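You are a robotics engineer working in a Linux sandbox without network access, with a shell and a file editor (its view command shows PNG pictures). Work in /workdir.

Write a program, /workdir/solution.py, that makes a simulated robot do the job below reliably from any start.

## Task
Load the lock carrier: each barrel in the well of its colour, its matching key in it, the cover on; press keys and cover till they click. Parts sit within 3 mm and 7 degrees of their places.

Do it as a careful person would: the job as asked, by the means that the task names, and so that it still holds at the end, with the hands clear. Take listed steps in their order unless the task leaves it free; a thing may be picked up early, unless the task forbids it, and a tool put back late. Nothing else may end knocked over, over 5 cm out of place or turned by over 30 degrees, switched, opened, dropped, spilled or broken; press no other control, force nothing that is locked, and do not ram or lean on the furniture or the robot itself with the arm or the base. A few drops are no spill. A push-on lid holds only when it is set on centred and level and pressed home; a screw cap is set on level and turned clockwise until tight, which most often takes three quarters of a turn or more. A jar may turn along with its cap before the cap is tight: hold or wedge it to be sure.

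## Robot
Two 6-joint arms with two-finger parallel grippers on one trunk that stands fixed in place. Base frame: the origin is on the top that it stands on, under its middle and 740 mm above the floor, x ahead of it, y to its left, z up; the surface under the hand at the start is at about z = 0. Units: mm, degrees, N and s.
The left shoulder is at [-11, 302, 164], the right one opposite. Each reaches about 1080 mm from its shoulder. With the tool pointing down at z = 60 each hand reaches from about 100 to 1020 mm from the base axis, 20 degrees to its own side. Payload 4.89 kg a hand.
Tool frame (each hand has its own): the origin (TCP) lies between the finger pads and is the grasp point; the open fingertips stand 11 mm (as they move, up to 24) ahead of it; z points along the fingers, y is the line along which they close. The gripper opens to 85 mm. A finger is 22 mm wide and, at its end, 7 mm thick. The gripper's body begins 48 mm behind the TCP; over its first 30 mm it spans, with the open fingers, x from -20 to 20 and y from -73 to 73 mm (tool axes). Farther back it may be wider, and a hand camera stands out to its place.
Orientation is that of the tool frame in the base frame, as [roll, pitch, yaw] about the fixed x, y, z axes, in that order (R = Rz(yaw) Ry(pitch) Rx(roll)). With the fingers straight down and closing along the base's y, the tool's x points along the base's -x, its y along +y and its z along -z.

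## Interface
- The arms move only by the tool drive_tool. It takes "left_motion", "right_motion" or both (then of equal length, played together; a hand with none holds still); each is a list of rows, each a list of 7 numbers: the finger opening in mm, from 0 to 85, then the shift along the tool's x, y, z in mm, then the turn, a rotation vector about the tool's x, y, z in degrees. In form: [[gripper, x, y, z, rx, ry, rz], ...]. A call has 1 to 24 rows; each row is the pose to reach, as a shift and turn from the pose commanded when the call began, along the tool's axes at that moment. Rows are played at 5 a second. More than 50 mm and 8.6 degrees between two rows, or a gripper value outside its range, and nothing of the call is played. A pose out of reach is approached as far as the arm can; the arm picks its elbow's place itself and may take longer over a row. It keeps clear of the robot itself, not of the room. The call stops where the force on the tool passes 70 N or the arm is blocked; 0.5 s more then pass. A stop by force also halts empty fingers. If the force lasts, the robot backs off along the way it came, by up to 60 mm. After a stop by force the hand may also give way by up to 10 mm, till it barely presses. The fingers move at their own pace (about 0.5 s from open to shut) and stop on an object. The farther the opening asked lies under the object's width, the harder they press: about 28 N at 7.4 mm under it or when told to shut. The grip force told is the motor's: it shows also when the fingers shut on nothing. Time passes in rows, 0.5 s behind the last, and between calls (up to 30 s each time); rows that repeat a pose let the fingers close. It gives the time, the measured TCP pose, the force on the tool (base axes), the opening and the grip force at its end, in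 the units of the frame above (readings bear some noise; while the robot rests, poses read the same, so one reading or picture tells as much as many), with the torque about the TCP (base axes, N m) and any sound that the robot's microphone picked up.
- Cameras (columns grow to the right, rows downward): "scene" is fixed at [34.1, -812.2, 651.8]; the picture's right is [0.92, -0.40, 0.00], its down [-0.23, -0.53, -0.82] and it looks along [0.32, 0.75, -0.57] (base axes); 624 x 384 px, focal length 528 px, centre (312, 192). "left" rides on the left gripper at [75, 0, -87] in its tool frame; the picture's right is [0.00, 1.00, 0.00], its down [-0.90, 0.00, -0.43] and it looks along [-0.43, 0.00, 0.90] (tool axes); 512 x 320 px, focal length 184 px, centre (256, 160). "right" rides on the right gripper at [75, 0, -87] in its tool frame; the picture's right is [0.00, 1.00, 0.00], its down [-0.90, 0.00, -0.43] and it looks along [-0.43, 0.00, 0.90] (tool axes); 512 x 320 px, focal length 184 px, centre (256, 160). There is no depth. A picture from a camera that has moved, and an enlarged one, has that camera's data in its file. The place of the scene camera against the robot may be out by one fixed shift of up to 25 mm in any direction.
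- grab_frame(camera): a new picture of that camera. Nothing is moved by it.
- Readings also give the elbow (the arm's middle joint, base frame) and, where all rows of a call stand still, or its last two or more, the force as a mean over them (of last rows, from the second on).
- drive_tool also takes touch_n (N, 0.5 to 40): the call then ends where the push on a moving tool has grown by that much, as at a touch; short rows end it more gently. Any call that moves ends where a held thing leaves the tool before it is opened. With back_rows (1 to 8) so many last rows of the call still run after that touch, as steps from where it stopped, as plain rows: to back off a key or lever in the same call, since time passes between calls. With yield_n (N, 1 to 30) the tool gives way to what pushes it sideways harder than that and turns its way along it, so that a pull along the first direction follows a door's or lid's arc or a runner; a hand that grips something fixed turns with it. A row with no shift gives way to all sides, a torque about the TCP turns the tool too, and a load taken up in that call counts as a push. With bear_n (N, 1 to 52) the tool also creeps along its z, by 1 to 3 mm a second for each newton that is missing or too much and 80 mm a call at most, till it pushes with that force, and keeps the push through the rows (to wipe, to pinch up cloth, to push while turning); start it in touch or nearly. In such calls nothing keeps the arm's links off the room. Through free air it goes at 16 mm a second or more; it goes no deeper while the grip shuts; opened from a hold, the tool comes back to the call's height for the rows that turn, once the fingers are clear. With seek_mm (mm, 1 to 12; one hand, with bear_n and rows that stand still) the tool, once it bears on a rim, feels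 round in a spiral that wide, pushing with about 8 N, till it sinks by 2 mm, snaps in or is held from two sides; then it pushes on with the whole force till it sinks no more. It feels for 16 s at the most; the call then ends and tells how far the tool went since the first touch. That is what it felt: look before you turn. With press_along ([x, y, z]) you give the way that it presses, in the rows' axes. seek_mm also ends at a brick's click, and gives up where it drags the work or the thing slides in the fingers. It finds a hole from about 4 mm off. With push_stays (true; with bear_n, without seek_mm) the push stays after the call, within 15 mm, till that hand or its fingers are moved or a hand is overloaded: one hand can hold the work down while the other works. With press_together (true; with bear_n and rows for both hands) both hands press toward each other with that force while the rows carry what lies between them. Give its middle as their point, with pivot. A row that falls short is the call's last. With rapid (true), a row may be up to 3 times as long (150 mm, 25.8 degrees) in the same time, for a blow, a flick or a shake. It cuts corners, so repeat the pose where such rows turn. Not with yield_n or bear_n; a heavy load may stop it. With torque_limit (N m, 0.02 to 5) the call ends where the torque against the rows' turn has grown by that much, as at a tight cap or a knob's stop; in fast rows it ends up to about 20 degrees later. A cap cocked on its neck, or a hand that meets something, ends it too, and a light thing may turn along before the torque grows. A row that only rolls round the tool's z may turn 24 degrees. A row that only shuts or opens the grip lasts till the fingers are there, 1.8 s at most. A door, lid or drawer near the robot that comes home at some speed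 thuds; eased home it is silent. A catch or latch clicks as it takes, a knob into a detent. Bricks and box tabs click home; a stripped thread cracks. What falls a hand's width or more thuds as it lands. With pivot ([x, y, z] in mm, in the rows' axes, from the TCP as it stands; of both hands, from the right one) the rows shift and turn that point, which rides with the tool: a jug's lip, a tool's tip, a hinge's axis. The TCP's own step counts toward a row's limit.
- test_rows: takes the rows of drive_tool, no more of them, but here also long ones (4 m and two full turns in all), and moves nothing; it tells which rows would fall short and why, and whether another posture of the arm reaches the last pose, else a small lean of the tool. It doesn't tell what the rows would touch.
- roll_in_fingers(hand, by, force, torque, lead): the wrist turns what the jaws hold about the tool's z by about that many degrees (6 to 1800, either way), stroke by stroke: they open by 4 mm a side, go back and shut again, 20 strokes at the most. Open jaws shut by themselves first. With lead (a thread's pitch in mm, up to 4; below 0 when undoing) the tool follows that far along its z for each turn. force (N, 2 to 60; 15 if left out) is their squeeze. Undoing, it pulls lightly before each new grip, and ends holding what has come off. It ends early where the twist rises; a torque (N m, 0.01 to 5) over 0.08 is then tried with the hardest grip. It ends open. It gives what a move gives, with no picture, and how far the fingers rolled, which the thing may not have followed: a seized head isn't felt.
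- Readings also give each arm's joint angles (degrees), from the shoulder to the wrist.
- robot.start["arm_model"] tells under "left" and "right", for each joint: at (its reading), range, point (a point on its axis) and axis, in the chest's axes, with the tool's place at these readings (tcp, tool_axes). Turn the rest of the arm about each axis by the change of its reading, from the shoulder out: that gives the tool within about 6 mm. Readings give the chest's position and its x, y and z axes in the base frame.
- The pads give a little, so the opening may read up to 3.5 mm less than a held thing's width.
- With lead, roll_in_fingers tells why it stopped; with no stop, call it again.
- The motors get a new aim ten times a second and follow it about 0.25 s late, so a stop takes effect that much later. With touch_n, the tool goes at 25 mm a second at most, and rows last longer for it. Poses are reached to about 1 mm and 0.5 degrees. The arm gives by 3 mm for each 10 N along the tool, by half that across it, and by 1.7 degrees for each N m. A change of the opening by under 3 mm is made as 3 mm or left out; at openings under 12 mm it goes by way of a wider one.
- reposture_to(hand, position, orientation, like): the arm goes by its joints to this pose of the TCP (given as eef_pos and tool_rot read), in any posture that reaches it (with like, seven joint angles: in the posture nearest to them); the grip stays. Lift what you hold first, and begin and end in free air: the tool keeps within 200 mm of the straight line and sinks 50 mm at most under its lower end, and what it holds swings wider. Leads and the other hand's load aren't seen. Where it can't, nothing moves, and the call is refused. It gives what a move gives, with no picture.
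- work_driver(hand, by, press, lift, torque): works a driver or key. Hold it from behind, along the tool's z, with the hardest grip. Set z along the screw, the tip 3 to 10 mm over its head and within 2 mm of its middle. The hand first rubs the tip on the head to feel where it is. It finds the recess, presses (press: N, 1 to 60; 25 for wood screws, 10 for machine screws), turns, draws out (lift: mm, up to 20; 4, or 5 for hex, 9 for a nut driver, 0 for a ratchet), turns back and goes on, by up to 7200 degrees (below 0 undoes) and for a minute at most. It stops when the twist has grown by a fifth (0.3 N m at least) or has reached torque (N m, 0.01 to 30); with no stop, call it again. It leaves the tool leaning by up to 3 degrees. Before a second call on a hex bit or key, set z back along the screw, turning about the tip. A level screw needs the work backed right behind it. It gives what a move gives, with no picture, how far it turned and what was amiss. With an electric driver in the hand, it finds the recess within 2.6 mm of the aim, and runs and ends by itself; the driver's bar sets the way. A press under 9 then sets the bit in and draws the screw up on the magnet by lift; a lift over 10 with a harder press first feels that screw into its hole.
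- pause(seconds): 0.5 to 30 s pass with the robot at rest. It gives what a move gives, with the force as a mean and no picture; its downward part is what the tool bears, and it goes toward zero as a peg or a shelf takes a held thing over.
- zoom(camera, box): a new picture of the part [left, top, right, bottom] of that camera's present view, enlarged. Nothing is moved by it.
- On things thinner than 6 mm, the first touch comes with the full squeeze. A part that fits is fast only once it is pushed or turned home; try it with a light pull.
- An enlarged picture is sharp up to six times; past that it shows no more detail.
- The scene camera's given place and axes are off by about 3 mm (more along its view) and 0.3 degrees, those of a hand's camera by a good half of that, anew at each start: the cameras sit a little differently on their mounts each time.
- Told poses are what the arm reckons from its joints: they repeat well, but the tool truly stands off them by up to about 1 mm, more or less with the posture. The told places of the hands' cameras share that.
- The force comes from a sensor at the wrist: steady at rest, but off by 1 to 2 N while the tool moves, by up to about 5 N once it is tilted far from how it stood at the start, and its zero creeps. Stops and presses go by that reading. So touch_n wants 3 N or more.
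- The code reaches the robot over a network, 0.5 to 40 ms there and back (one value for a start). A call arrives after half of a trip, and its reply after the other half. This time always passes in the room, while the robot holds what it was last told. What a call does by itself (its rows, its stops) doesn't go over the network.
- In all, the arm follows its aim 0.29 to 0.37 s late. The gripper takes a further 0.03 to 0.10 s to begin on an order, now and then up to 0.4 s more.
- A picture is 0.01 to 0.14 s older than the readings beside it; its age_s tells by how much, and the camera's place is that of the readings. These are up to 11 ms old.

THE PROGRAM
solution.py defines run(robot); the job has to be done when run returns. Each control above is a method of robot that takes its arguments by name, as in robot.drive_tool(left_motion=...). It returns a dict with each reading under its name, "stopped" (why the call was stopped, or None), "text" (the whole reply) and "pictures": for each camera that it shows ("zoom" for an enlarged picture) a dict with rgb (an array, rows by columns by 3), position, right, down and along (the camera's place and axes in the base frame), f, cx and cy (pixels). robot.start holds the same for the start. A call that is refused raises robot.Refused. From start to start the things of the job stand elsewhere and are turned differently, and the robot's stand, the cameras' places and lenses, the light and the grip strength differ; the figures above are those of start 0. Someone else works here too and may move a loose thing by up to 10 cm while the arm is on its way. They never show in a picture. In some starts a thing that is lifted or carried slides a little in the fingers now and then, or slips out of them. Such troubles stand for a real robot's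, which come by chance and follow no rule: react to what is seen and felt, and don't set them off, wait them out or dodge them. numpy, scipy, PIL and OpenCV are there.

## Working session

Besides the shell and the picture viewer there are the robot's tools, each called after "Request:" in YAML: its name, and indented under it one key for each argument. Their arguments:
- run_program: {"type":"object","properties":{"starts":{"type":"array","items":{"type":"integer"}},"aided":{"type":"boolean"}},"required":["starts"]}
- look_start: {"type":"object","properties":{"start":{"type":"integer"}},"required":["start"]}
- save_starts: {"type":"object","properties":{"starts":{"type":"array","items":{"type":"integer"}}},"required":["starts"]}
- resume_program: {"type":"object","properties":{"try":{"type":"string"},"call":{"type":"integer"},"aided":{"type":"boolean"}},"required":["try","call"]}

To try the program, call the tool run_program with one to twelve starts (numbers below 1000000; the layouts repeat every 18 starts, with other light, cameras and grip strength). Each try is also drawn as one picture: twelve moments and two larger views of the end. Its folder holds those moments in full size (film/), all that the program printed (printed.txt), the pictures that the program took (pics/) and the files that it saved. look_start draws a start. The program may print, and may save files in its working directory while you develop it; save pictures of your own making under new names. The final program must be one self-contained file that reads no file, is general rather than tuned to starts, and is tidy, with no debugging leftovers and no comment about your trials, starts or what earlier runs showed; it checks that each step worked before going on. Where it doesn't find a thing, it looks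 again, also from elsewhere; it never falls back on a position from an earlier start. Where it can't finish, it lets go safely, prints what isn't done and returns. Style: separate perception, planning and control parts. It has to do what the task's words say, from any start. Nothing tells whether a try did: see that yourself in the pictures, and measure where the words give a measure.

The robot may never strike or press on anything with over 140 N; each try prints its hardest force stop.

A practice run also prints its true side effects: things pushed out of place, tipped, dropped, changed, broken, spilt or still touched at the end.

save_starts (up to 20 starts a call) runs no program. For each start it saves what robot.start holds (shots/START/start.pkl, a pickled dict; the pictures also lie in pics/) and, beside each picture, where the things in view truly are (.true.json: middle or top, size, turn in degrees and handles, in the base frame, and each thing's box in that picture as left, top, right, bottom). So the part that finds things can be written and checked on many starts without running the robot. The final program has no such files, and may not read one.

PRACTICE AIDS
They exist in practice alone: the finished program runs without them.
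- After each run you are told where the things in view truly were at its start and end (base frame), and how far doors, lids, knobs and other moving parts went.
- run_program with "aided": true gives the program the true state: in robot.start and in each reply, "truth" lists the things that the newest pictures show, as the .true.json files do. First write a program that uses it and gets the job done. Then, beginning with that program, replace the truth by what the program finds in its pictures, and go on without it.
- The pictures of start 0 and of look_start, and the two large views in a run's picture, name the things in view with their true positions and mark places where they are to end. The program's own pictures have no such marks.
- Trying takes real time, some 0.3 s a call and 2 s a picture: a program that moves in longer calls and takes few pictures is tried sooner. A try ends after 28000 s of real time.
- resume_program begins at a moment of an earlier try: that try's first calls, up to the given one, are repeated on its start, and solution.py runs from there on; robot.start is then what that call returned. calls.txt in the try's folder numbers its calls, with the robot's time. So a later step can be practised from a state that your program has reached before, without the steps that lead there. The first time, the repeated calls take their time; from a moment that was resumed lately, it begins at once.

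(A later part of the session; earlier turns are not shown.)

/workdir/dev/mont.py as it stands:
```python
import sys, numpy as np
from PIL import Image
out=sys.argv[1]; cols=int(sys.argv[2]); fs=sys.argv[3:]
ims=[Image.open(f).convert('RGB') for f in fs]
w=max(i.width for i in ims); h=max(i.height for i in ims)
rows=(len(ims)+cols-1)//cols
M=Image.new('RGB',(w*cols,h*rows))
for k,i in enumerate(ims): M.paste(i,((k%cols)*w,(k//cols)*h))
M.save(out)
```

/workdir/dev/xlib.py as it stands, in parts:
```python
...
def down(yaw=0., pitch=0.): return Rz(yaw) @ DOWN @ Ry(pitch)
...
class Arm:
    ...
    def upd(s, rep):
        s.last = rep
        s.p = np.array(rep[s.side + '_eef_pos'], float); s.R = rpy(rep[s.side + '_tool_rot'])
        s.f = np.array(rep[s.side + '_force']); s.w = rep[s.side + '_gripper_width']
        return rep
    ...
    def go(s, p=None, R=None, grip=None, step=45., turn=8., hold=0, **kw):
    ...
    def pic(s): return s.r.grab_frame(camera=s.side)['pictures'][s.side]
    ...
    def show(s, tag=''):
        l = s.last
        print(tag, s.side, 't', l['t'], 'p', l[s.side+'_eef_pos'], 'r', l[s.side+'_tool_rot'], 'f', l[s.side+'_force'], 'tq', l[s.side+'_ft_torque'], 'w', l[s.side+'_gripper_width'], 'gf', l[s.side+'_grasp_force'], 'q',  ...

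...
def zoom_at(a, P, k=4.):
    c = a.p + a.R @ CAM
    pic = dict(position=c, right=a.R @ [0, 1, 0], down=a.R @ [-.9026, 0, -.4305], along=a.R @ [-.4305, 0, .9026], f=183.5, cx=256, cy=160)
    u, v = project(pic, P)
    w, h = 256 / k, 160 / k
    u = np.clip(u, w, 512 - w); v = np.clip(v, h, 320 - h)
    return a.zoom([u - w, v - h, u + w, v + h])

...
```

View /workdir/pics/m1.png

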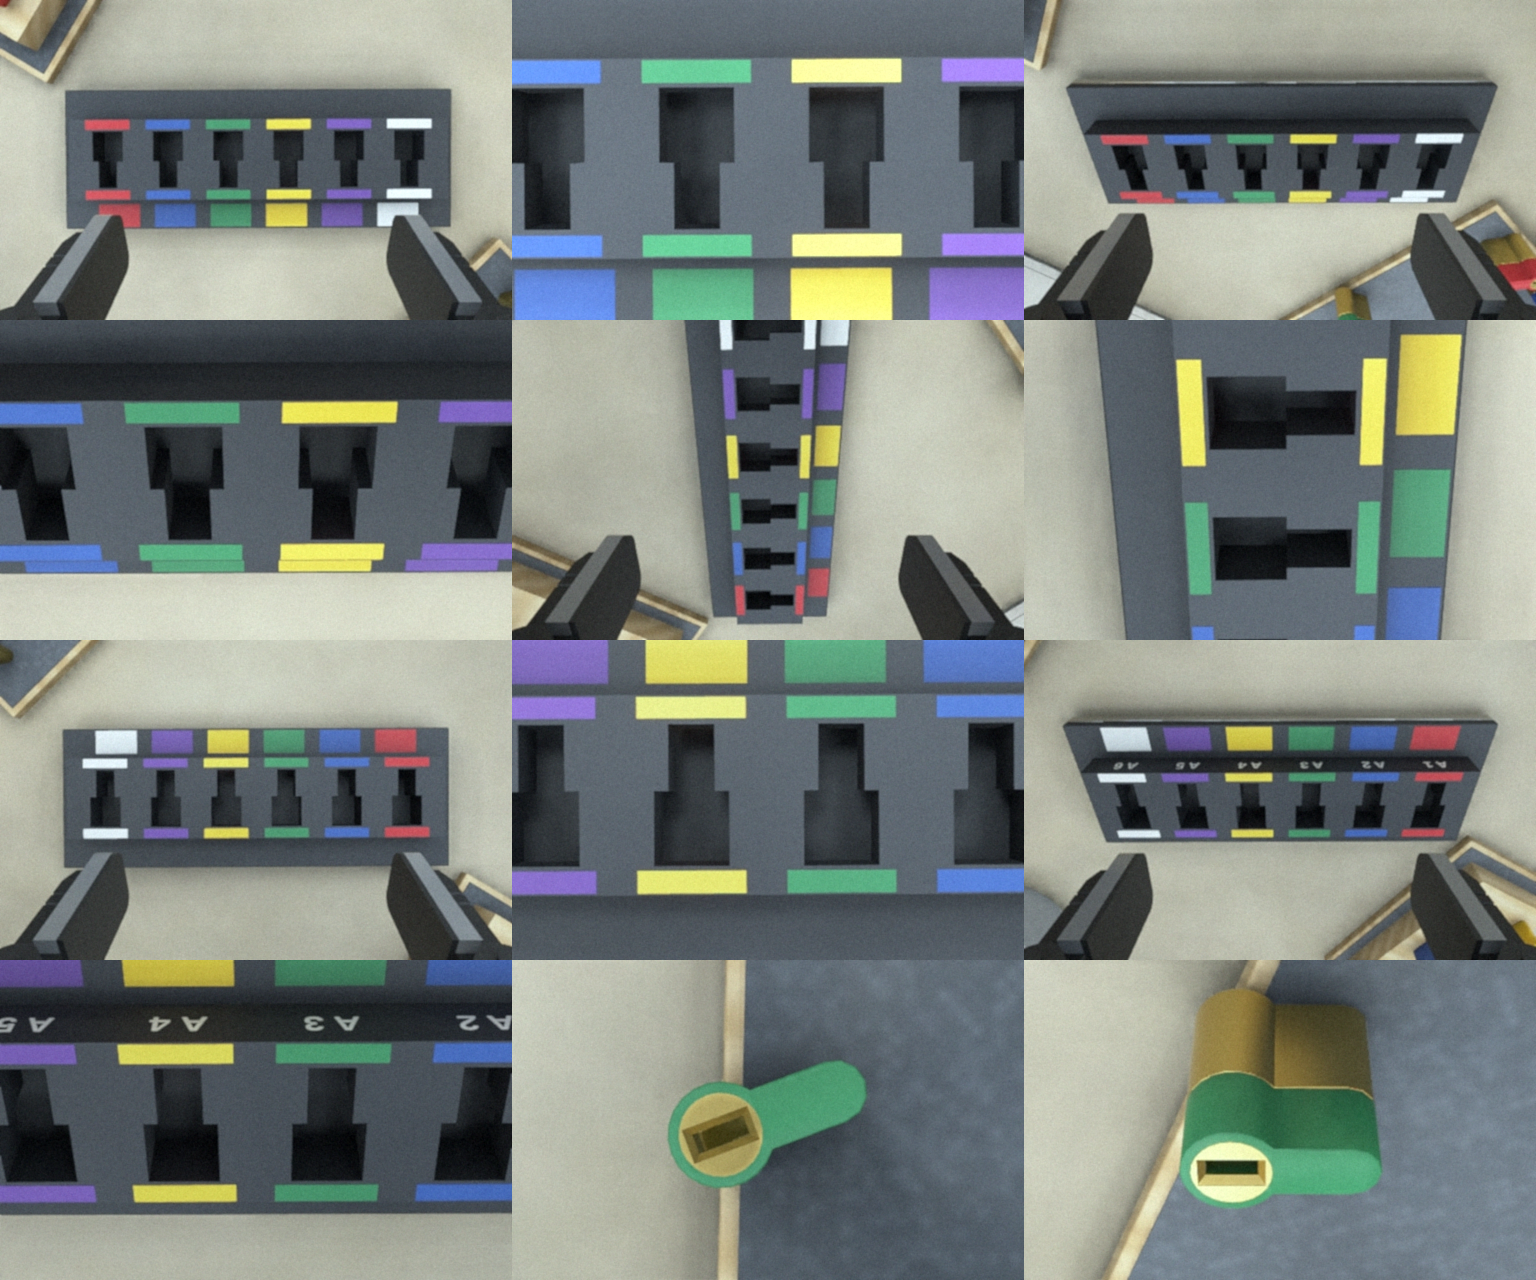

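View /workdir/pics/m2.png

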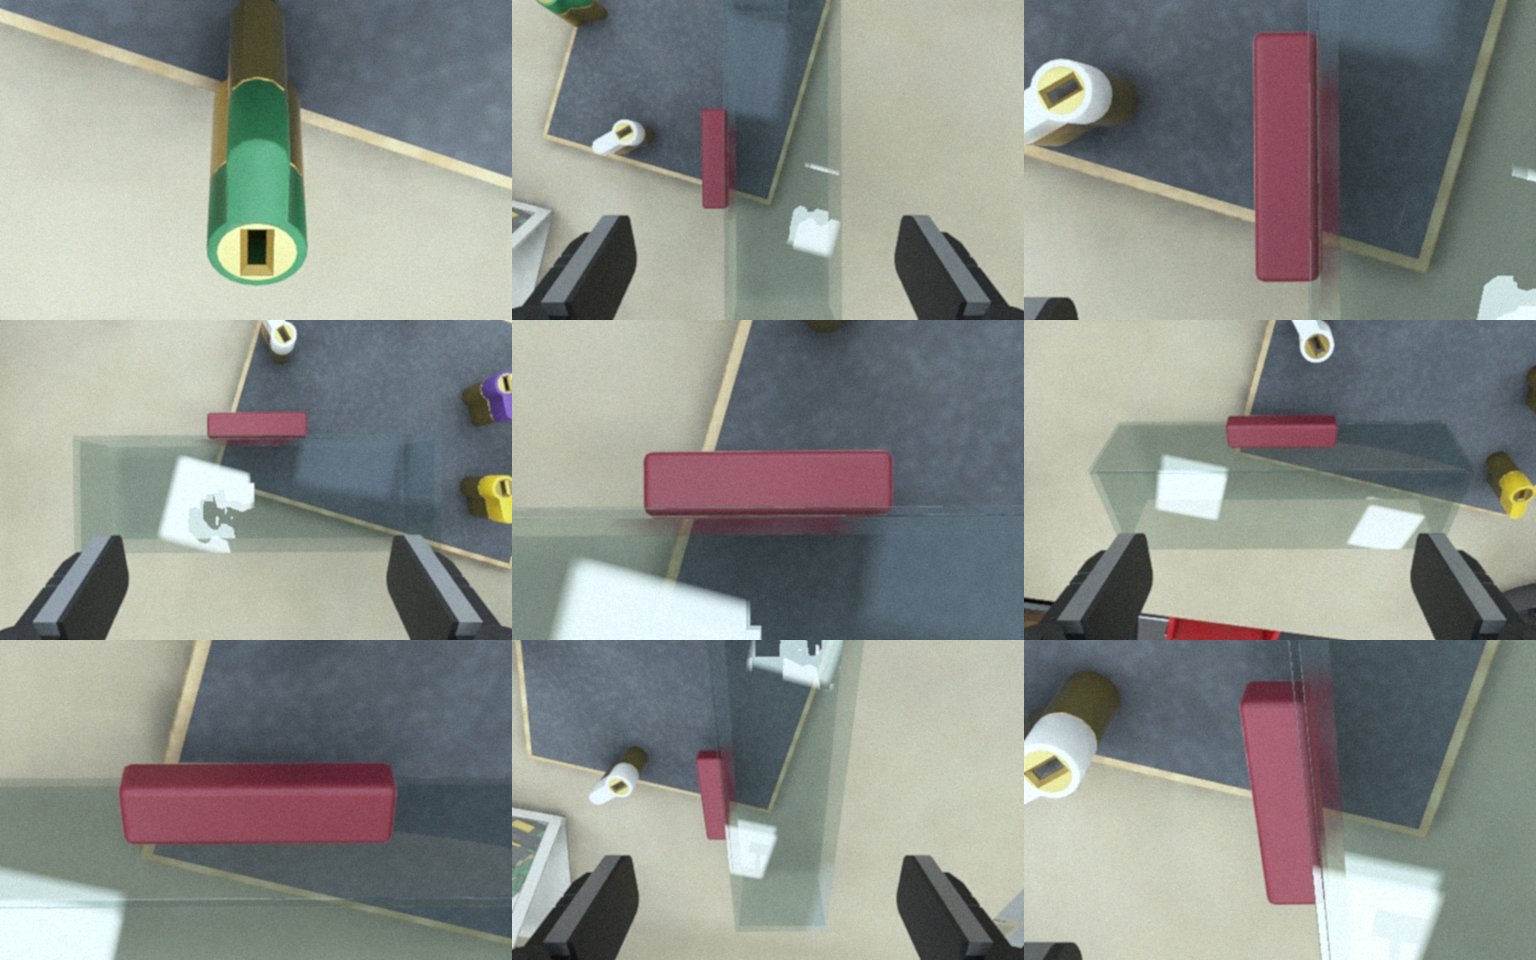

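View /workdir/pics/m3.png

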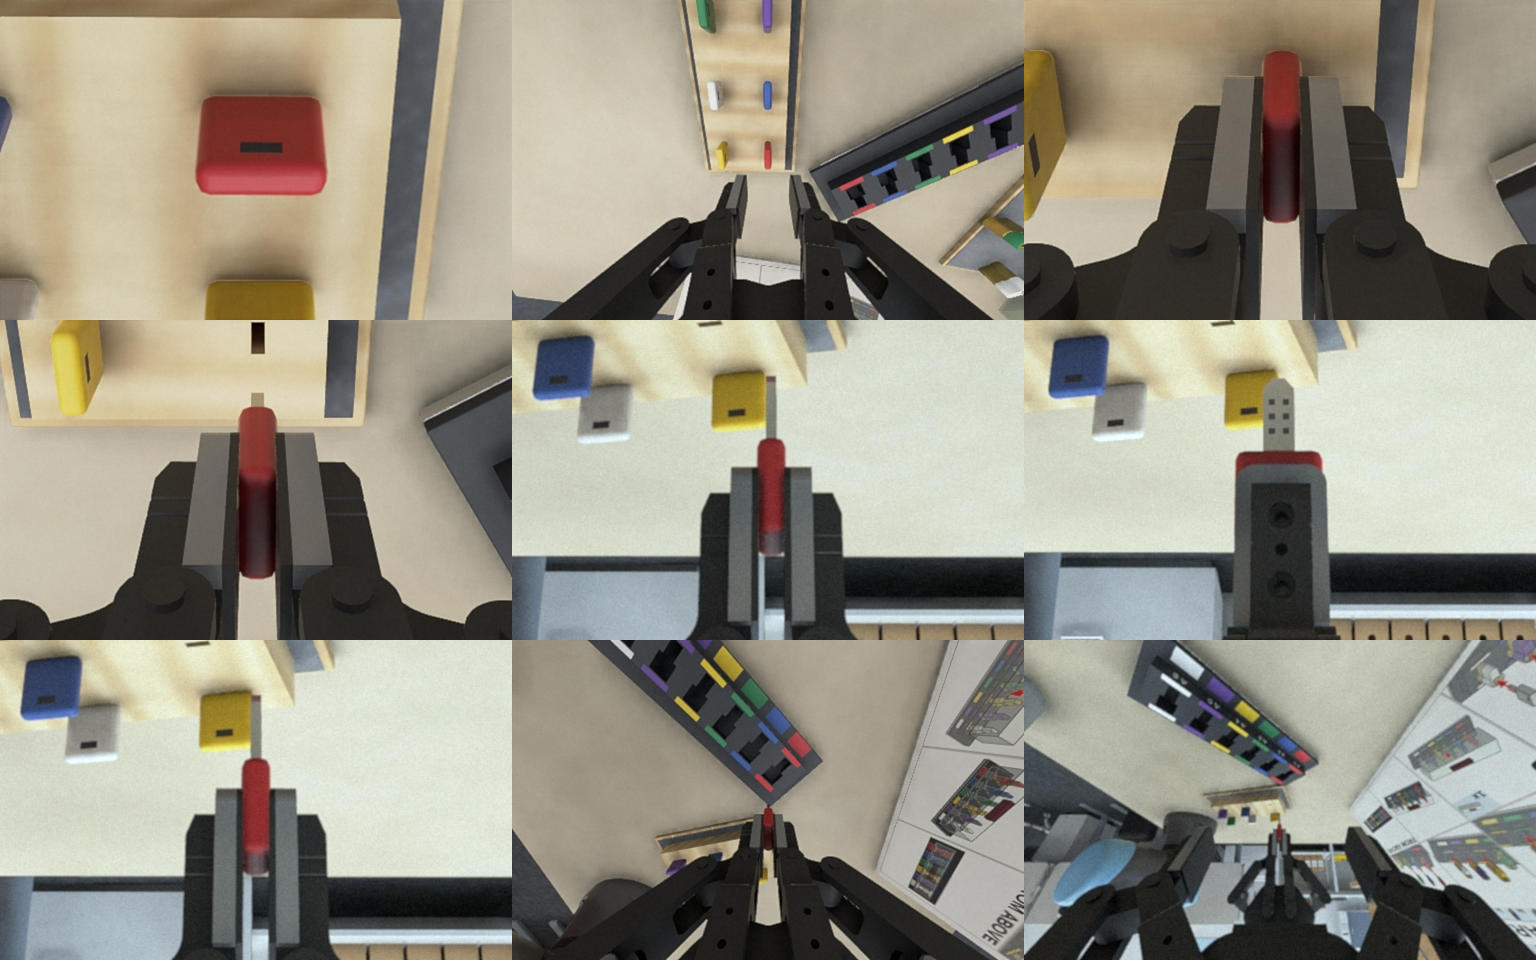

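```bash
cd /workdir; cat > dev/tools.py <<'E'
import json, numpy as np, cv2, glob, os
from PIL import Image
from scipy.spatial.transform import Rotation as Rot
def load(path):
    p=json.load(open(path[:-4]+'.json'))
    for k in ('position','right','down','along'): p[k]=np.array(p[k],float)
    p['rgb']=np.array(Image.open(path).convert('RGB')); return p
def loadn(run,n): return load(glob.glob(f'/workdir/runs/{run:03d}_*/pics/{n:03d}_*.png')[0])
def project(pic,P):
    d=np.asarray(P,float)-pic['position']; z=d@pic['along']
    return np.stack([pic['cx']+pic['f']*(d@pic['right'])/z,pic['cy']+pic['f']*(d@pic['down'])/z],-1)
def unproject(pic,uv,n,d):
    uv=np.asarray(uv,float)
    r=(uv[...,:1]-pic['cx'])/pic['f']*pic['right']+(uv[...,1:]-pic['cy'])/pic['f']*pic['down']+pic['along']
    n=np.array(n,float)
    t=(d-pic['position']@n)/(r@n)
    return pic['position']+r*t[...,None]
def Rz(a): return Rot.from_euler('z',a,degrees=True).as_matrix()
def rect(pic,o,ex,ey,xr,yr,s=8):
    xs=np.arange(xr[0],xr[1],1/s); ys=np.arange(yr[0],yr[1],1/s)
    X,Y=np.meshgrid(xs,ys)
    uv=project(pic,np.array(o)+X[...,None]*np.array(ex)+Y[...,None]*np.array(ey))-0.5
    return cv2.remap(pic['rgb'],uv[...,0].astype('f4'),uv[...,1].astype('f4'),cv2.INTER_CUBIC),xs,ys
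def edges(prof,xs,thr=2.0):
    from scipy.ndimage import gaussian_filter1d as g
    d=np.linalg.norm(g(prof.astype(float),1.5,axis=0,order=1),axis=-1)
    out=[]
    for i in range(1,len(d)-1):
        if d[i]>d[i-1] and d[i]>=d[i+1] and d[i]>thr:
            o=0.5*(d[i-1]-d[i+1])/(d[i-1]-2*d[i]+d[i+1])
            out.append(round(float(xs[i]+o*(xs[1]-xs[0])),2))
    return out
E
cat > dev/m1.py <<'E'
from tools import *
R=Rz(134)
for n in [3,13,2,12]:
    p=loadn(4,n)
    big = n in (2,12)
    im,xs,ys=rect(p,[277,-73,34],R[:,0],R[:,1],(-130,130) if big else (-55,55),(-50,50) if big else (-36,36), 3 if big else 8)
    def row(y,h=1.5): return im[(abs(ys-y)<h)].mean(0)
    def col(x,h=2): return im[:,(abs(xs-x)<h)].mean(1)
    print(n,'strip',edges(row(21),xs,3))
    print(' wide',edges(row(8,4),xs,1.8))
    print(' narrow',edges(row(-8,4),xs,1.8))
    print(' col c',edges(col(18),ys,1.8))
    print(' col wide',edges(col(18+7.3,.8),ys,1.8))
    print(' col gap',edges(col(0,3),ys,.6))
    if big:
      for z in (6,8,10):
        im,xs,ys=rect(p,[277,-73,z],R[:,0],R[:,1],(-130,130),(-50,50),3)
        print('  z',z,edges(row(-35,3),xs,3), edges(col(18,5),ys,3))
E
cd dev; python3 m1.py
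```

```text
3 strip [-41.57, -31.57, -5.03, 4.81, 31.44, 41.28]
 wide [-51.92, -45.51, -27.28, -9.11, 9.07, 25.3, 27.25, 45.49]
 narrow [-49.01, -23.65, -12.61, 12.73, 22.12, 23.78, 49.1]
 col c [-27.28, -25.13, -23.94, -22.34, -16.81, -15.51, 15.41, 17.83, 18.88, 19.96, 25.73]
 col wide [-27.3, -25.06, -22.3, -16.78, -11.75, 0.73, 11.81, 15.58, 17.09, 17.81, 18.96, 19.97, 25.75, 33.94, 34.55]
 col gap [-34.93, -31.22, -29.71, -28.08, -27.01, -25.87, -24.95, -23.51, -22.75, -21.67, -17.61, -11.79, -10.32, -6.68, -4.64, -0.36, 1.51, 2.63, 8.16, 15.22, 18.77, 24.41, 25.89, 26.67, 28.04, 28.79, 29.76, 30.71]
13 strip [-41.1, -31.13, -4.68, 5.23, 31.78, 41.74]
 wide [-45.12, -26.88, -25.01, -8.72, 9.41, 27.66, 45.83]
 narrow [-48.55, -23.31, -21.63, -12.17, 13.06, 20.58, 22.26, 24.22, 49.52]
 col c [-27.98, -24.82, -19.5, -18.06, -16.96, -11.89, -10.51, 15.02, 16.2, 17.38, 23.04]
 col wide [-27.96, -24.84, -22.17, -21.59, -20.77, -19.46, -1.81, 10.12, 16.27, 17.41, 23.14, 27.58]
 col gap [-34.94, -31.24, -28.54, -27.82, -27.35, -26.27, -25.31, -17.81, -16.69, -16.01, -12.26, -11.72, -7.55, -4.38, -2.04, 1.52, 15.6, 17.26, 18.56, 20.0, 20.62, 21.39, 22.35, 23.33, 24.02, 26.87, 28.44, 29.6, 31.52, 32.1, 32.82, 33.66, 35.65]
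2 strip [-116.45, -114.03, -104.72, -77.69, -68.17, -41.3, -31.68, -4.95, 4.76, 31.55, 41.16, 67.93, 77.33, 104.36, 114.16, 116.05, 119.52]
 wide [-119.63, -116.21, -114.26, -99.86, -92.8, -87.06, -84.65, -81.99, -63.44, -58.89, -50.38, -45.58, -27.19, -14.83, -9.2, 9.11, 25.16, 27.16, 45.63, 58.86, 63.42, 81.97, 92.76, 99.9, 114.18, 116.05, 119.52, 122.22]
 narrow [-123.64, -122.65, -116.11, -114.21, -96.18, -88.97, -85.68, -59.82, -49.12, -23.56, -20.06, -18.26, -12.62, 12.73, 21.8, 23.63, 49.34, 55.78, 59.81, 85.65, 89.3, 96.33, 114.24, 116.16, 119.97]
 col c [-49.45, -47.0, -44.08, -40.36, -38.89, -32.43, -29.01, -25.16, -22.53, -16.56, -0.14, 14.24, 19.5, 25.83, 41.96, 43.72, 47.37]
 col wide [-48.92, -45.51, -44.4, -40.33, -38.89, -36.05, -32.46, -29.33, -24.92, -22.49, -16.76, -11.48, -9.63, 0.76, 4.34, 9.47, 19.4, 25.92, 33.23, 43.66, 47.64]
 col gap [-48.92, -47.21, -45.56, -40.08, -35.62, -29.24, -26.85, -25.34, -22.76, -20.13, -15.19, -9.76, -7.43, -6.05, -3.6, -2.25, 1.08, 12.0, 13.32, 14.51, 17.69, 19.76, 21.99, 23.62, 25.96, 29.85, 34.08, 36.43, 39.92, 43.6, 47.46, 48.28]
  z 6 [-112.15, -108.47, -99.94, -93.68, -80.46, -70.46, -42.84, -32.55, -4.9, 5.1, 33.28, 43.15, 70.84, 80.93, 92.84, 99.39, 109.0] [-49.22, -45.73, -44.17, -28.66, -25.73, -19.03, 21.59, 28.81, 48.84]
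  z 8 [-129.4, -111.35, -107.62, -99.53, -92.89, -79.82, -69.88, -42.48, -32.3, -4.85, 5.06, 33.0, 42.8, 70.28, 80.28, 92.02, 98.76, 108.13, 110.64, 129.23] [-49.11, -45.35, -43.79, -28.41, -25.51, -18.87, 21.42, 28.59, 48.54]
  z 10 [-128.69, -110.55, -106.75, -98.88, -92.1, -79.18, -69.31, -42.12, -32.03, -4.8, 5.03, 32.72, 42.45, 69.72, 79.62, 91.19, 98.13, 107.25, 109.9, 128.8] [-48.87, -44.98, -43.41, -28.16, -25.28, -18.67, 21.29, 28.38, 48.17]
12 strip [-115.78, -104.14, -77.15, -67.59, -40.92, -31.34, -4.6, 5.06, 32.02, 41.48, 68.25, 77.83, 104.95, 116.67]
 wide [-119.87, -115.71, -113.82, -99.28, -92.44, -89.65, -85.5, -81.59, -62.98, -58.72, -48.73, -45.25, -26.77, -24.85, -19.96, -8.8, 9.45, 25.53, 27.58, 45.94, 59.55, 63.76, 82.28, 93.06, 100.38, 114.55, 116.79, 120.91]
 narrow [-115.67, -113.73, -95.6, -88.73, -85.23, -59.42, -55.36, -48.62, -23.16, -21.34, -12.28, 13.15, 22.18, 23.99, 49.63, 52.1, 55.85, 60.53, 86.08, 90.0, 96.85, 114.78, 116.82, 120.64]
 col c [-48.36, -45.94, -43.34, -41.82, -34.17, -27.86, -25.1, -19.26, -13.44, -10.93, -9.24, 14.57, 16.89, 23.41, 28.48, 40.83, 44.82, 48.64]
 col wide [-49.23, -46.53, -43.33, -41.72, -35.85, -30.99, -27.83, -25.15, -19.34, -1.78, 3.59, 14.35, 16.94, 23.4, 28.34, 31.52, 36.71, 38.95, 40.83, 44.21, 47.11, 49.24]
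 col gap [-48.57, -43.0, -40.4, -39.15, -37.6, -35.64, -32.19, -29.68, -27.53, -25.24, -22.87, -19.97, -18.68, -17.44, -12.59, -10.44, -2.21, -0.93, 0.37, 2.41, 4.62, 5.77, 6.72, 12.88, 15.62, 17.38, 23.3, 26.01, 28.32, 30.53, 33.05, 37.54, 39.03, 40.68, 43.45, 45.31, 48.44]
  z 6 [-129.55, -107.99, -80.05, -70.01, -42.28, -32.04, -4.48, 5.63, 33.66, 43.66, 71.58, 81.36, 109.61] [-48.64, -46.98, -31.19, -28.19, -21.57, 16.66, 19.14, 26.46, 46.15]
  z 8 [-129.09, -107.14, -79.4, -69.44, -41.97, -31.78, -4.43, 5.57, 33.38, 43.32, 70.99, 80.7, 108.73] [-48.26, -46.61, -30.96, -27.97, -21.41, 16.53, 18.97, 26.25, 45.77]
  z 10 [-128.06, -106.28, -78.75, -68.87, -41.64, -31.51, -4.41, 5.53, 33.12, 42.96, 70.42, 80.05, 107.85, 129.12] [-47.89, -46.25, -30.7, -27.74, -21.25, 16.36, 18.81, 26.03, 45.39]
```

```bash
cd /workdir; cat > dev/x3.py <<'E'
def run(robot):
    L = Arm(robot, 'left'); R = Arm(robot, 'right')
    def rel(a, d, n=1, hold=0, **kw):
        rows = [[a.grip, *(np.array(d, float) * k / n).tolist(), 0, 0, 0] for k in range(1, n + 1)]
        rows += [rows[-1]] * hold
        rep = a.upd(robot.drive_tool(**{a.side + '_motion': rows}, **kw))
        print(d, n, hold, kw or '', 't', rep['t'], rep[a.side + '_eef_pos'], rep[a.side + '_tool_rot'], rep[a.side + '_force'], rep['stopped'] or '')
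        return rep
    R.go([450, -450, 100], down(0), hold=2); R.show()
    rel(R, [0, 0, 0]); rel(R, [0, 0, 0], hold=3)
    for i in range(5): rel(R, [0.2, 0, 0])
    for i in range(5): rel(R, [-0.2, 0, 0])
    for i in range(3): rel(R, [0, 0.4, 0])
    for i in range(3): rel(R, [0, -0.4, 0])
    for i in range(3): rel(R, [0, 0, 10], 2)
    for i in range(3): rel(R, [0, 0, -10], 2)
    rel(R, [0, 0, 30], 2); rel(R, [0, 0, -30], 2); rel(R, [0, 0, 30], 2); rel(R, [0, 0, -30], 2)
    rel(R, [30, 0, 0], 2); rel(R, [-30, 0, 0], 2); rel(R, [0, 30, 0], 2); rel(R, [0, -30, 0], 2)
    for g in [85, 70, 50, 30, 17, 0]:
        R.go([450, -450, 35], grip=g, hold=3)
        rep = rel(R, [0, 0, 30], 15, touch_n=3)
        print('   grip', g, R.w)
    print(rep['text'][:400])
    rel(R, [0, 0, 0], hold=2)
    rel(R, [0, 0, 0], hold=4, bear_n=10)
    rel(R, [0, 0, 0], hold=2)
    rel(R, [0, 0, -5])
    rep = rel(R, [0, 0, 30], 15, touch_n=25)
    rel(R, [0, 0, 0], hold=2)
    rel(R, [0, 0, -30])
    r = robot.test_rows(right_motion=[[30, 300, 0, 0, 0, 0, 0], [30, 400, 200, 0, 0, 0, 0], [30, 400, 400, 0, 0, 0, 90]]); print(r)
    r = robot.test_rows(right_motion=[[30, 30, 0, 0, 0, 0, 0]]); print(r)
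    # the hand from the side
    R.go([330, -250, 200], down(90), grip=85)
    L.go([330, 0, 300], down(-90, -65), hold=2); L.show()
    for yaw, g in [(90, 85), (0, 85), (0, 30), (90, 30)]:
        R.go([330, -250, 250], down(yaw), grip=g, hold=3); R.show()
        zoom_at(L, R.p + [0, 0, 70], 1.8)
    L.pic()
E
cat dev/xlib.py dev/x3.py > solution.py
```

```text
(no output)
```

Request:
run_program:
  starts: [0]

```text
start 0: the program ran to its end; ended at 83 s after 65 calls; force stops 0; side effects: none; picture: runs/005_start0/film.png
truly, at the start (base frame, mm): lock carrier middle [277.0, -73.0, 17.0], turned 134.0 degrees; red lock barrel middle [220.0, 118.0, 30.0], turned 54.0 degrees; blue lock barrel middle [216.0, 170.0, 30.0], turned 55.0 degrees; green lock barrel middle [350.0, 87.0, 30.0], turned -159.0 degrees; yellow lock barrel middle [255.0, 223.0, 30.0], turned -153.0 degrees; purple lock barrel middle [272.0, 154.0, 30.0], turned -153.0 degrees; white lock barrel middle [435.0, 149.0, 30.0], turned 45.0 degrees; red door key middle [308.0, -250.0, 32.0], turned -77.0 degrees; blue door key middle [253.0, -263.0, 32.0], turned -77.0 degrees; green door key middle [209.0, -318.0, 32.0], turned -77.0 degrees; yellow door key middle [318.0, -293.0, 32.0], turned -77.0 degrees; purple door key middle [199.0, -275.0, 32.0], turned -77.0 degrees; white door key middle [263.0, -306.0, 32.0], turned -77.0 degrees; clear carrier cover middle [422.0, 253.0, 37.0], turned 15.0 degrees; lock carrier leaflet middle [606.0, -113.0, 133.0], turned -89.0 degrees; barrel board middle [330.0, 173.0, 5.0], turned -91.0 degrees
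truly, at the end (base frame, mm): lock carrier middle [277.0, -73.0, 17.0], turned 134.0 degrees; red lock barrel middle [220.0, 118.0, 30.0], turned 54.0 degrees; blue lock barrel middle [216.0, 170.0, 30.0], turned 55.0 degrees; green lock barrel middle [350.0, 87.0, 30.0], turned -159.0 degrees; yellow lock barrel middle [255.0, 223.0, 30.0], turned -153.0 degrees; purple lock barrel middle [272.0, 154.0, 30.0], turned -153.0 degrees; white lock barrel middle [435.0, 149.0, 30.0], turned 45.0 degrees; red door key middle [308.0, -250.0, 32.0], turned -77.0 degrees; blue door key middle [253.0, -263.0, 32.0], turned -77.0 degrees; green door key middle [209.0, -318.0, 32.0], turned -77.0 degrees; yellow door key middle [318.0, -293.0, 32.0], turned -77.0 degrees; purple door key middle [199.0, -275.0, 32.0], turned -77.0 degrees; white door key middle [263.0, -306.0, 32.0], turned -77.0 degrees; clear carrier cover middle [422.0, 253.0, 37.0], turned 15.0 degrees; key board middle [258.0, -284.0, 15.0], turned -77.0 degrees; barrel board middle [330.0, 173.0, 5.0], turned -91.0 degrees
0.0
t: 56.5
left_eef_pos: [474.5, 16.6, 291.2]
left_tool_rot: [-180.0, 0.0, -179.9]
left_force: [-0.2, 0.2, 0.2]
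left_ft_torque: [-0.03, -0.03, 0.0]
left_gripper_width: 85.2
left_grasp_force: 0.0
left_joint angles: [30.8, 10.0, 0.0, 87.2, 97.2, 90.0, 30.9]
left_elbow: [120.1, 376.1, 583.1]
right_eef_pos: [449.9, -449.8, 24.3]
right_tool_rot: [-180.0, 0.1, -180.0]
right_force: [0.2, 0.0, 0.4]
right_ft_
[0, 0, 0] 1 2  t 57.8 [449.9, -449.8, 24.3] [-180.0, 0.1, -180.0] [0.0, 0.4, -0.2] 
[0, 0, 0] 1 4 {'bear_n': 10} t 59.5 [449.9, -449.8, 24.3] [-180.0, 0.1, -180.0] [-3.0, 1.4, 11.3] 
[0, 0, 0] 1 2  t 60.7 [449.9, -449.8, 24.3] [-180.0, 0.1, -180.0] [-3.0, 1.6, 11.2] 
[0, 0, -5] 1 0  t 61.6 [449.9, -449.8, 25.1] [-180.0, 0.1, -180.0] [0.4, -0.1, -0.6] 
[0, 0, 30] 15 0 {'touch_n': 25} t 63.5 [450.2, -449.9, 24.3] [-180.0, 0.1, -180.0] [0.2, 0.2, 0.8] stopped in row 7 (right hand): the force on the tool changed by as much as was asked; the commanded pose now lies on the row's line, as far along as the tool got
[0, 0, 0] 1 2  t 64.7 [450.1, -449.8, 24.3] [-180.0, 0.1, -180.0] [0.2, 0.2, 0.0] 
[0, 0, -30] 1 0  t 65.6 [449.7, -449.6, 54.1] [-180.0, 0.1, -180.0] [0.5, -0.3, -0.6] 
{'stopped': None, 'text': "right hand would fall short: row 1, 2, 3 (row 1: the arm would meet the robot's body; short by 134.0 mm and 0.0 degrees; another posture of the arm reaches the last pose)", 'right hand would fall short': "row 1, 2, 3 (row 1: the arm would meet the robot's body; short by 134.0 mm and 0.0 degrees; another posture of the arm reaches the last pose)", 'pictures': {}}
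{'stopped': None, 'text': 'every row is in reach', 'every row is in reach': '', 'pictures': {}}
 left t 72.5 p [330.4, 0.7, 300.8] r [-179.4, 65.1, 90.7] f [-0.7, 4.4, -2.8] tq [-0.61, -0.14, 0.1] w 85.2 gf 0.0 q [13.0, -14.9, 0.0, 138.3, 149.2, 27.9, -61.0]
 right t 74.2 p [330.1, -250.8, 250.1] r [179.9, 0.5, -89.8] f [-0.2, 0.0, 0.6] tq [-0.02, -0.05, 0.0] w 85.2 gf 0.0 q [6.9, -28.2, 0.0, 125.0, 96.8, 89.5, -83.4]
 right t 77.9 p [330.4, -249.9, 250.1] r [180.0, -0.1, -179.9] f [-0.7, -0.5, 0.2] tq [0.06, -0.11, -0.01] w 85.2 gf 0.0 q [7.3, -27.9, 0.0, 124.9, 96.8, 90.0, 7.2]
 right t 79.3 p [329.2, -249.4, 249.8] r [180.0, -0.1, -179.9] f [-0.9, -0.7, -0.2] tq [0.09, -0.12, -0.01] w 30.4 gf 0.0 q [7.4, -28.0, 0.0, 124.9, 96.8, 90.0, 7.3]
 right t 83.0 p [330.7, -250.1, 249.9] r [-180.0, -0.1, -90.2] f [0.3, -0.7, -0.4] tq [0.09, 0.05, 0.01] w 30.4 gf 0.1 q [7.4, -27.9, 0.0, 124.9, 97.0, 90.1, -82.4]
```

```bash
cd /workdir; d=$(ls -d runs/* | tail -1); cat $d/printed.txt | cut -c1-700 | head -75; cd $d/pics;  F=($(ls *.png | grep -v ^000)); python3 /workdir/dev/mont.py /workdir/pics/m1.png 3 ${F[@]:0:12}
```

```text
 right t 2.1 p [449.9, -449.7, 100.3] r [-180.0, 0.2, -180.0] f [-0.1, -0.4, 0.2] tq [0.06, -0.01, 0.0] w 85.2 gf 0.2 q [-24.5, -5.3, 0.0, 134.0, 128.9, 89.9, -24.5]
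[0, 0, 0] 1 0  t 3.0 [450.0, -449.7, 100.5] [-180.0, 0.2, -180.0] [0.0, -0.2, 0.3] 
[0, 0, 0] 1 3  t 4.4 [450.0, -449.7, 100.5] [-180.0, 0.1, -180.0] [0.0, -0.4, 0.4] 
[0.2, 0, 0] 1 0  t 5.3 [450.0, -449.7, 100.5] [-180.0, 0.1, -180.0] [-0.4, -0.2, 0.3] 
[0.2, 0, 0] 1 0  t 6.1 [450.0, -449.7, 100.5] [-180.0, 0.2, -180.0] [-0.2, -0.3, 0.3] 
[0.2, 0, 0] 1 0  t 7.0 [450.0, -449.7, 100.5] [-180.0, 0.2, -180.0] [-0.1, -0.2, 0.2] 
[0.2, 0, 0] 1 0  t 7.9 [450.0, -449.7, 100.5] [-180.0, 0.1, -180.0] [-0.1, -0.4, 0.3] 
[0.2, 0, 0] 1 0  t 8.7 [450.0, -449.7, 100.5] [-180.0, 0.1, -180.0] [-0.1, -0.4, 0.3] 
[-0.2, 0, 0] 1 0  t 9.6 [450.0, -449.7, 100.5] [-180.0, 0.1, -180.0] [0.1, -0.3, 0.1] 
[-0.2, 0, 0] 1 0  t 10.4 [450.0, -449.7, 100.5] [-180.0, 0.2, -180.0] [-0.1, -0.5, 0.2] 
[-0.2, 0, 0] 1 0  t 11.3 [450.0, -449.7, 100.5] [-180.0, 0.2, -180.0] [-0.2, -0.4, 0.2] 
[-0.2, 0, 0] 1 0  t 12.2 [450.0, -449.7, 100.5] [-180.0, 0.1, -180.0] [-0.1, -0.3, 0.5] 
[-0.2, 0, 0] 1 0  t 13.0 [450.0, -449.7, 100.5] [-180.0, 0.1, -180.0] [-0.3, -0.6, 0.3] 
[0, 0.4, 0] 1 0  t 13.9 [449.9, -449.7, 100.5] [-180.0, 0.1, -180.0] [-0.2, -0.5, 0.4] 
[0, 0.4, 0] 1 0  t 14.7 [450.0, -449.7, 100.5] [-180.0, 0.1, -180.0] [-0.1, -0.5, 0.3] 
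[0, 0.4, 0] 1 0  t 15.6 [450.2, -448.9, 100.3] [-180.0, 0.1, -180.0] [0.7, -0.4, 0.4] 
[0, -0.4, 0] 1 0  t 16.5 [450.2, -448.9, 100.3] [-180.0, 0.2, -180.0] [0.6, -0.3, 0.5] 
[0, -0.4, 0] 1 0  t 17.3 [449.8, -449.7, 100.3] [-180.0, 0.2, -180.0] [0.3, 0.1, 0.2] 
[0, -0.4, 0] 1 0  t 18.2 [449.9, -449.8, 100.3] [-180.0, 0.1, -180.0] [0.2, 0.2, 0.0] 
[0, 0, 10] 2 0  t 19.2 [450.7, -450.1, 89.9] [-180.0, 0.1, -180.0] [0.6, 0.0, 0.7] 
[0, 0, 10] 2 0  t 20.3 [449.9, -449.7, 80.4] [-180.0, 0.1, -180.0] [0.4, 0.0, 0.3] 
[0, 0, 10] 2 0  t 21.4 [450.2, -449.9, 69.9] [-180.0, 0.1, -180.0] [0.7, -0.1, 0.3] 
[0, 0, -10] 2 0  t 22.4 [449.8, -449.8, 80.1] [-180.0, 0.2, -180.0] [-0.3, -0.2, 0.2] 
[0, 0, -10] 2 0  t 23.5 [450.2, -449.7, 90.2] [-180.0, 0.2, -180.0] [0.3, 0.4, -0.3] 
[0, 0, -10] 2 0  t 24.6 [450.2, -449.8, 100.2] [-180.0, 0.2, -180.0] [0.3, 0.2, 0.5] 
[0, 0, 30] 2 0  t 25.6 [450.2, -449.9, 70.0] [179.9, 0.1, -180.0] [-0.4, 0.5, 0.3] 
[0, 0, -30] 2 0  t 26.7 [450.0, -449.8, 100.2] [-180.0, 0.2, -180.0] [0.2, 0.1, -0.1] 
[0, 0, 30] 2 0  t 27.7 [450.2, -449.9, 70.1] [179.9, 0.1, -180.0] [-0.2, -0.2, 0.7] 
[0, 0, -30] 2 0  t 28.8 [450.3, -449.9, 100.4] [-180.0, 0.2, -180.0] [-0.1, -0.5, -0.6] 
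[30, 0, 0] 2 0  t 29.9 [420.2, -449.8, 99.9] [179.9, 0.2, -180.0] [-0.3, 0.4, 0.4] 
[-30, 0, 0] 2 0  t 30.9 [450.1, -450.3, 100.4] [-180.0, 0.1, -180.0] [-0.2, -0.5, 0.0] 
[0, 30, 0] 2 0  t 32.0 [449.8, -419.7, 99.7] [-180.0, 0.1, -180.0] [0.6, 0.5, -0.1] 
[0, -30, 0] 2 0  t 33.0 [450.4, -449.7, 100.1] [179.9, 0.2, -180.0] [0.1, 0.0, -0.3] 
[0, 0, 30] 15 0 {'touch_n': 3} t 38.1 [449.5, -450.4, 11.3] [-180.0, 0.1, -180.0] [0.9, -0.1, 0.8] stopped in row 14 (right hand): the force on the tool changed by as much as was asked; the commanded pose now lies on the row's line, as far along as the tool got
   grip 85 85.2
[0, 0, 30] 15 0 {'touch_n': 3} t 42.3 [450.1, -450.0, 16.8] [-180.0, 0.2, -180.0] [0.2, -0.3, 1.1] stopped in row 11 (right hand): the force on the tool changed by as much as was asked; the commanded pose now lies on the row's line, as far along as the tool got
   grip 70 70.0
[0, 0, 30] 15 0 {'touch_n': 3} t 46.1 [450.0, -449.9, 21.5] [-180.0, 0.1, -180.0] [0.0, -0.8, 0.2] stopped in row 9 (right hand): the force on the tool changed by as much as was asked; the commanded pose now lies on the row's line, as far along as the tool got
   grip 50 50.0
[0, 0, 30] 15 0 {'touch_n': 3} t 49.6 [450.1, -450.1, 24.2] [-180.0, 0.1, -180.0] [0.7, 0.6, 1.3] stopped in row 8 (right hand): the force on the tool changed by as much as was asked; the commanded pose now lies on the row's line, as far along as the tool got
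   grip 30 30.0
[0, 0, 30] 15 0 {'touch_n': 3} t 53.0 [450.0, -450.0, 24.5] [-180.0, 0.1, -180.0] [-0.1, 0.0, 1.6] stopped in row 7 (right hand): the force on the tool changed by as much as was asked; the commanded pose now lies on the row's line, as far along as the tool got
   grip 17 16.8
[0, 0, 30] 15 0 {'touch_n': 3} t 56.5 [449.9, -449.8, 24.3] [-180.0, 0.1, -180.0] [0.2, 0.0, 0.4] stopped in row 8 (right hand): the force on the tool changed by as much as was asked; the commanded pose now lies on the row's line, as far along as the tool got
   grip 0 0.0
t: 56.5
left_eef_pos: [474.5, 16.6, 291.2]
left_tool_rot: [-180.0, 0.0, -179.9]
left_force: [-0.2, 0.2, 0.2]
left_ft_torque: [-0.03, -0.03, 0.0]
left_gripper_width: 85.2
left_grasp_force: 0.0
left_joint angles: [30.8, 10.0, 0.0, 87.2, 97.2, 90.0, 30.9]
left_elbow: [120.1, 376.1, 583.1]
right_eef_pos: [449.9, -449.8, 24.3]
right_tool_rot: [-180.0, 0.1, -180.0]
right_force: [0.2, 0.0, 0.4]
right_ft_
[0, 0, 0] 1 2  t 57.8 [449.9, -449.8, 24.3] [-180.0, 0.1, -180.0] [0.0, 0.4, -0.2] 
[0, 0, 0] 1 4 {'bear_n': 10} t 59.5 [449.9, -449.8, 24.3] [-180.0, 0.1, -180.0] [-3.0, 1.4, 11.3] 
[0, 0, 0] 1 2  t 60.7 [449.9, -449.8, 24.3] [-180.0, 0.1, -180.0] [-3.0, 1.6, 11.2] 
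[0, 0, -5] 1 0  t 61.6 [449.9, -449.8, 25.1] [-180.0, 0.1, -180.0] [0.4, -0.1, -0.6] 
[0, 0, 30] 15 0 {'touch_n': 25} t 63.5 [450.2, -449.9, 24.3] [-180.0, 0.1, -180.0] [0.2, 0.2, 0.8] stopped in row 7 (right hand): the force on the tool changed by as much as was asked; the commanded pose now lies on the row's line, as far along as the tool got
[0, 0, 0] 1 2  t 64.7 [450.1, -449.8, 24.3] [-180.0, 0.1, -180.0] [0.2, 0.2, 0.0] 
[0, 0, -30] 1 0  t 65.6 [449.7, -449.6, 54.1] [-180.0, 0.1, -180.0] [0.5, -0.3, -0.6] 
{'stopped': None, 'text': "right hand would fall short: row 1, 2, 3 (row 1: the arm would meet the robot's body; short by 134.0 mm and 0.0 degrees; another posture of the arm reaches the last pose)", 'right hand would fall short': "row 1, 2, 3 (row 1: the arm would meet the robot's body; short by 134.0 mm and 0.0 degrees; another posture of the arm reaches the last pose)", 'pictures': {}}
{'stopped': None, 'text': 'every row is in reach', 'every row is in reach': '', 'pictures': {}}
 left t 72.5 p [330.4, 0.7, 300.8] r [-179.4, 65.1, 90.7] f [-0.7, 4.4, -2.8] tq [-0.61, -0.14, 0.1] w 85.2 gf 0.0 q [13.0, -14.9, 0.0, 138.3, 149.2, 27.9, -61.0]
 right t 74.2 p [330.1, -250.8, 250.1] r [179.9, 0.5, -89.8] f [-0.2, 0.0, 0.6] tq [-0.02, -0.05, 0.0] w 85.2 gf 0.0 q [6.9, -28.2, 0.0, 125.0, 96.8, 89.5, -83.4]
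 right t 77.9 p [330.4, -249.9, 250.1] r [180.0, -0.1, -179.9] f [-0.7, -0.5, 0.2] tq [0.06, -0.11, -0.01] w 85.2 gf 0.0 q [7.3, -27.9, 0.0, 124.9, 96.8, 90.0, 7.2]
 right t 79.3 p [329.2, -249.4, 249.8] r [180.0, -0.1, -179.9] f [-0.9, -0.7, -0.2] tq [0.09, -0.12, -0.01] w 30.4 gf 0.0 q [7.4, -28.0, 0.0, 124.9, 96.8, 90.0, 7.3]
 right t 83.0 p [330.7, -250.1, 249.9] r [-180.0, -0.1, -90.2] f [0.3, -0.7, -0.4] tq [0.09, 0.05, 0.01] w 30.4 gf 0.1 q [7.4, -27.9, 0.0, 124.9, 97.0, 90.1, -82.4]
```

View /workdir/pics/m1.png

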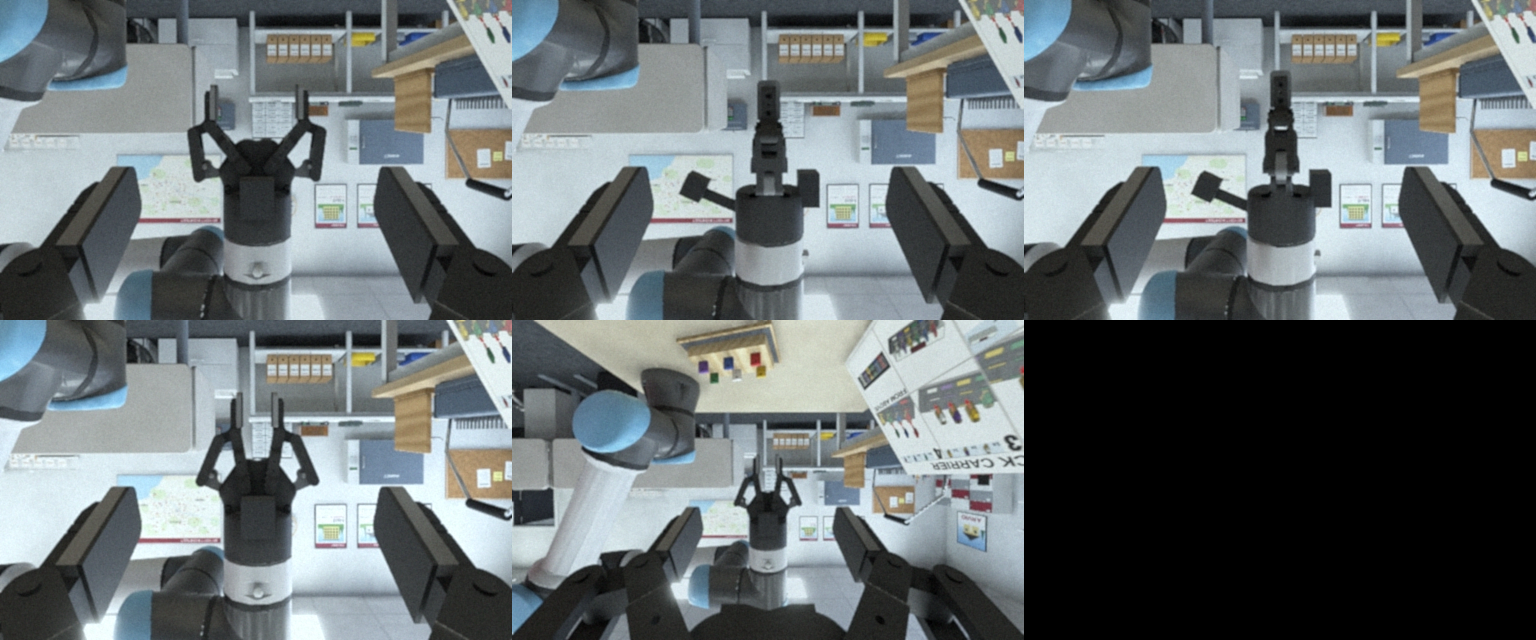

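```bash
mkdir -p /workdir/src; cd /workdir; cat > dev/m2.py <<'E'
from tools import *
from scipy.optimize import least_squares
from scipy.ndimage import gaussian_filter1d as g
import pickle
def lin(im,gam): return (im/255.)**gam
def find(img,pic,P,T,rng):
    uv=project(pic,P); t=project(pic,P+T*.1)-uv; t/=np.linalg.norm(t,axis=1)[:,None]; n=t[:,::-1]*[1,-1]
    s=np.arange(-rng-3,rng+3.01,.25)
    q=uv[:,None]+s[None,:,None]*n[:,None]-.5
    pr=cv2.remap(img,q[...,0].astype('f4'),q[...,1].astype('f4'),cv2.INTER_CUBIC,borderMode=cv2.BORDER_REPLICATE)
    d=np.linalg.norm(g(pr,3,axis=1,order=1),axis=2)[:,12:-12]; s=s[12:-12]
    i=d.argmax(1).clip(1,len(s)-2); k=np.arange(len(P))
    o=s[i]+.125*(d[k,i-1]-d[k,i+1])/(d[k,i-1]-2*d[k,i]+d[k,i+1]-1e-12)
    ok=(uv[:,0]>6)&(uv[:,0]<506)&(uv[:,1]>6)&(uv[:,1]<314)&(abs(o)<rng-.3)
    return uv+n*o[:,None],n,ok
def model(g_):
    P=[];T=[]
    def seg(a,b):
        a=np.array(a);b=np.array(b)
        for u in np.linspace(.2,.8,4): P.append(a+(b-a)*u); T.append((b-a)/np.linalg.norm(b-a))
    def rc(x,y,w,h,z,skip=()):
        c=[(x-w/2,y-h/2,z),(x+w/2,y-h/2,z),(x+w/2,y+h/2,z),(x-w/2,y+h/2,z)]
        for i in range(4):
            if i not in skip: seg(c[i],c[(i+1)%4])
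    for i in range(6):
        x=-90+36*i
        rc(x,g_[0],g_[1],g_[2],34); rc(x,-g_[0],g_[1],g_[2],34,(0,)); rc(x,g_[3],g_[4],g_[5],g_[6],(0,2))
    return np.array(P),np.array(T)
def cam(p,m):
    R=np.stack([p['right'],p['down'],p['along']],1); q=dict(p)
    q['position']=p['position']+R@m[:3]; R=R@Rot.from_rotvec(np.radians(m[3:6])).as_matrix()
    q['right'],q['down'],q['along']=R.T; return q
def world(x,P): return P@Rot.from_euler('xyz',[0,0,x[9]],degrees=True).as_matrix().T+x[6:9]
if __name__=='__main__':
  pics=[loadn(4,n) for n in [2,3,5,6,9,10,12,13,16,17]]
  for gam in [1,2.2]:
    x=np.r_[0,0,0,0,0,0,277,-73,0,134, 21,26,5.6,-36,26,15,10.]
    for it,rng in enumerate([7,4,2,2]):
        obs=[]
        P,T=model(x[10:])
        for p in pics:
            obs.append(find(lin(p['rgb'],gam).astype('f4'),cam(p,x),world(x,P),world(x,P+T)-world(x,P),rng*(1.7 if p['f']>500 and it<2 else 1)))
        def res(x):
            P,T=model(x[10:]); W=world(x,P)
            return np.concatenate([(((project(cam(p,x),W)-e)*n).sum(1))[ok] for p,(e,n,ok) in zip(pics,obs)]+[[x[8]*10,x[13]+36,x[15]-15]])
        r=least_squares(res,x,loss='cauchy',f_scale=.7); x=r.x
    print(gam,np.round(x,2),np.median(abs(r.fun)))
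    for p,(e,n,ok) in zip(pics,obs):
        rr=(((project(cam(p,x),world(x,model(x[10:])[0]))-e)*n).sum(1))[ok]; print(round(np.median(abs(rr)),2),end=' ')
    print()
  pickle.dump(x,open('cal4.pkl','wb'))
E
cd dev; python3 m2.py
```

```text
1 [ 3.0000e-02  4.5000e-01  2.6000e+00 -2.2000e-01  4.0000e-02  1.9000e-01
  2.7710e+02 -7.2580e+01  2.0000e-02  1.3414e+02  2.1060e+01  2.6300e+01
  6.7700e+00 -3.6000e+01  2.6300e+01  1.5000e+01  1.6070e+01] 0.22830509430339435
0.21 0.2 0.34 0.35 0.18 0.16 0.21 0.26 0.25 0.21 
2.2 [-4.0000e-02  3.7000e-01  2.4900e+00 -2.4000e-01  6.0000e-02  1.3000e-01
  2.7673e+02 -7.2930e+01  1.2000e-01  1.3419e+02  2.1020e+01  2.6130e+01
  5.5300e+00 -3.6000e+01  2.6110e+01  1.5000e+01  1.5960e+01] 0.1535442985406627
0.11 0.22 0.21 0.22 0.15 0.18 0.13 0.16 0.13 0.17 
```

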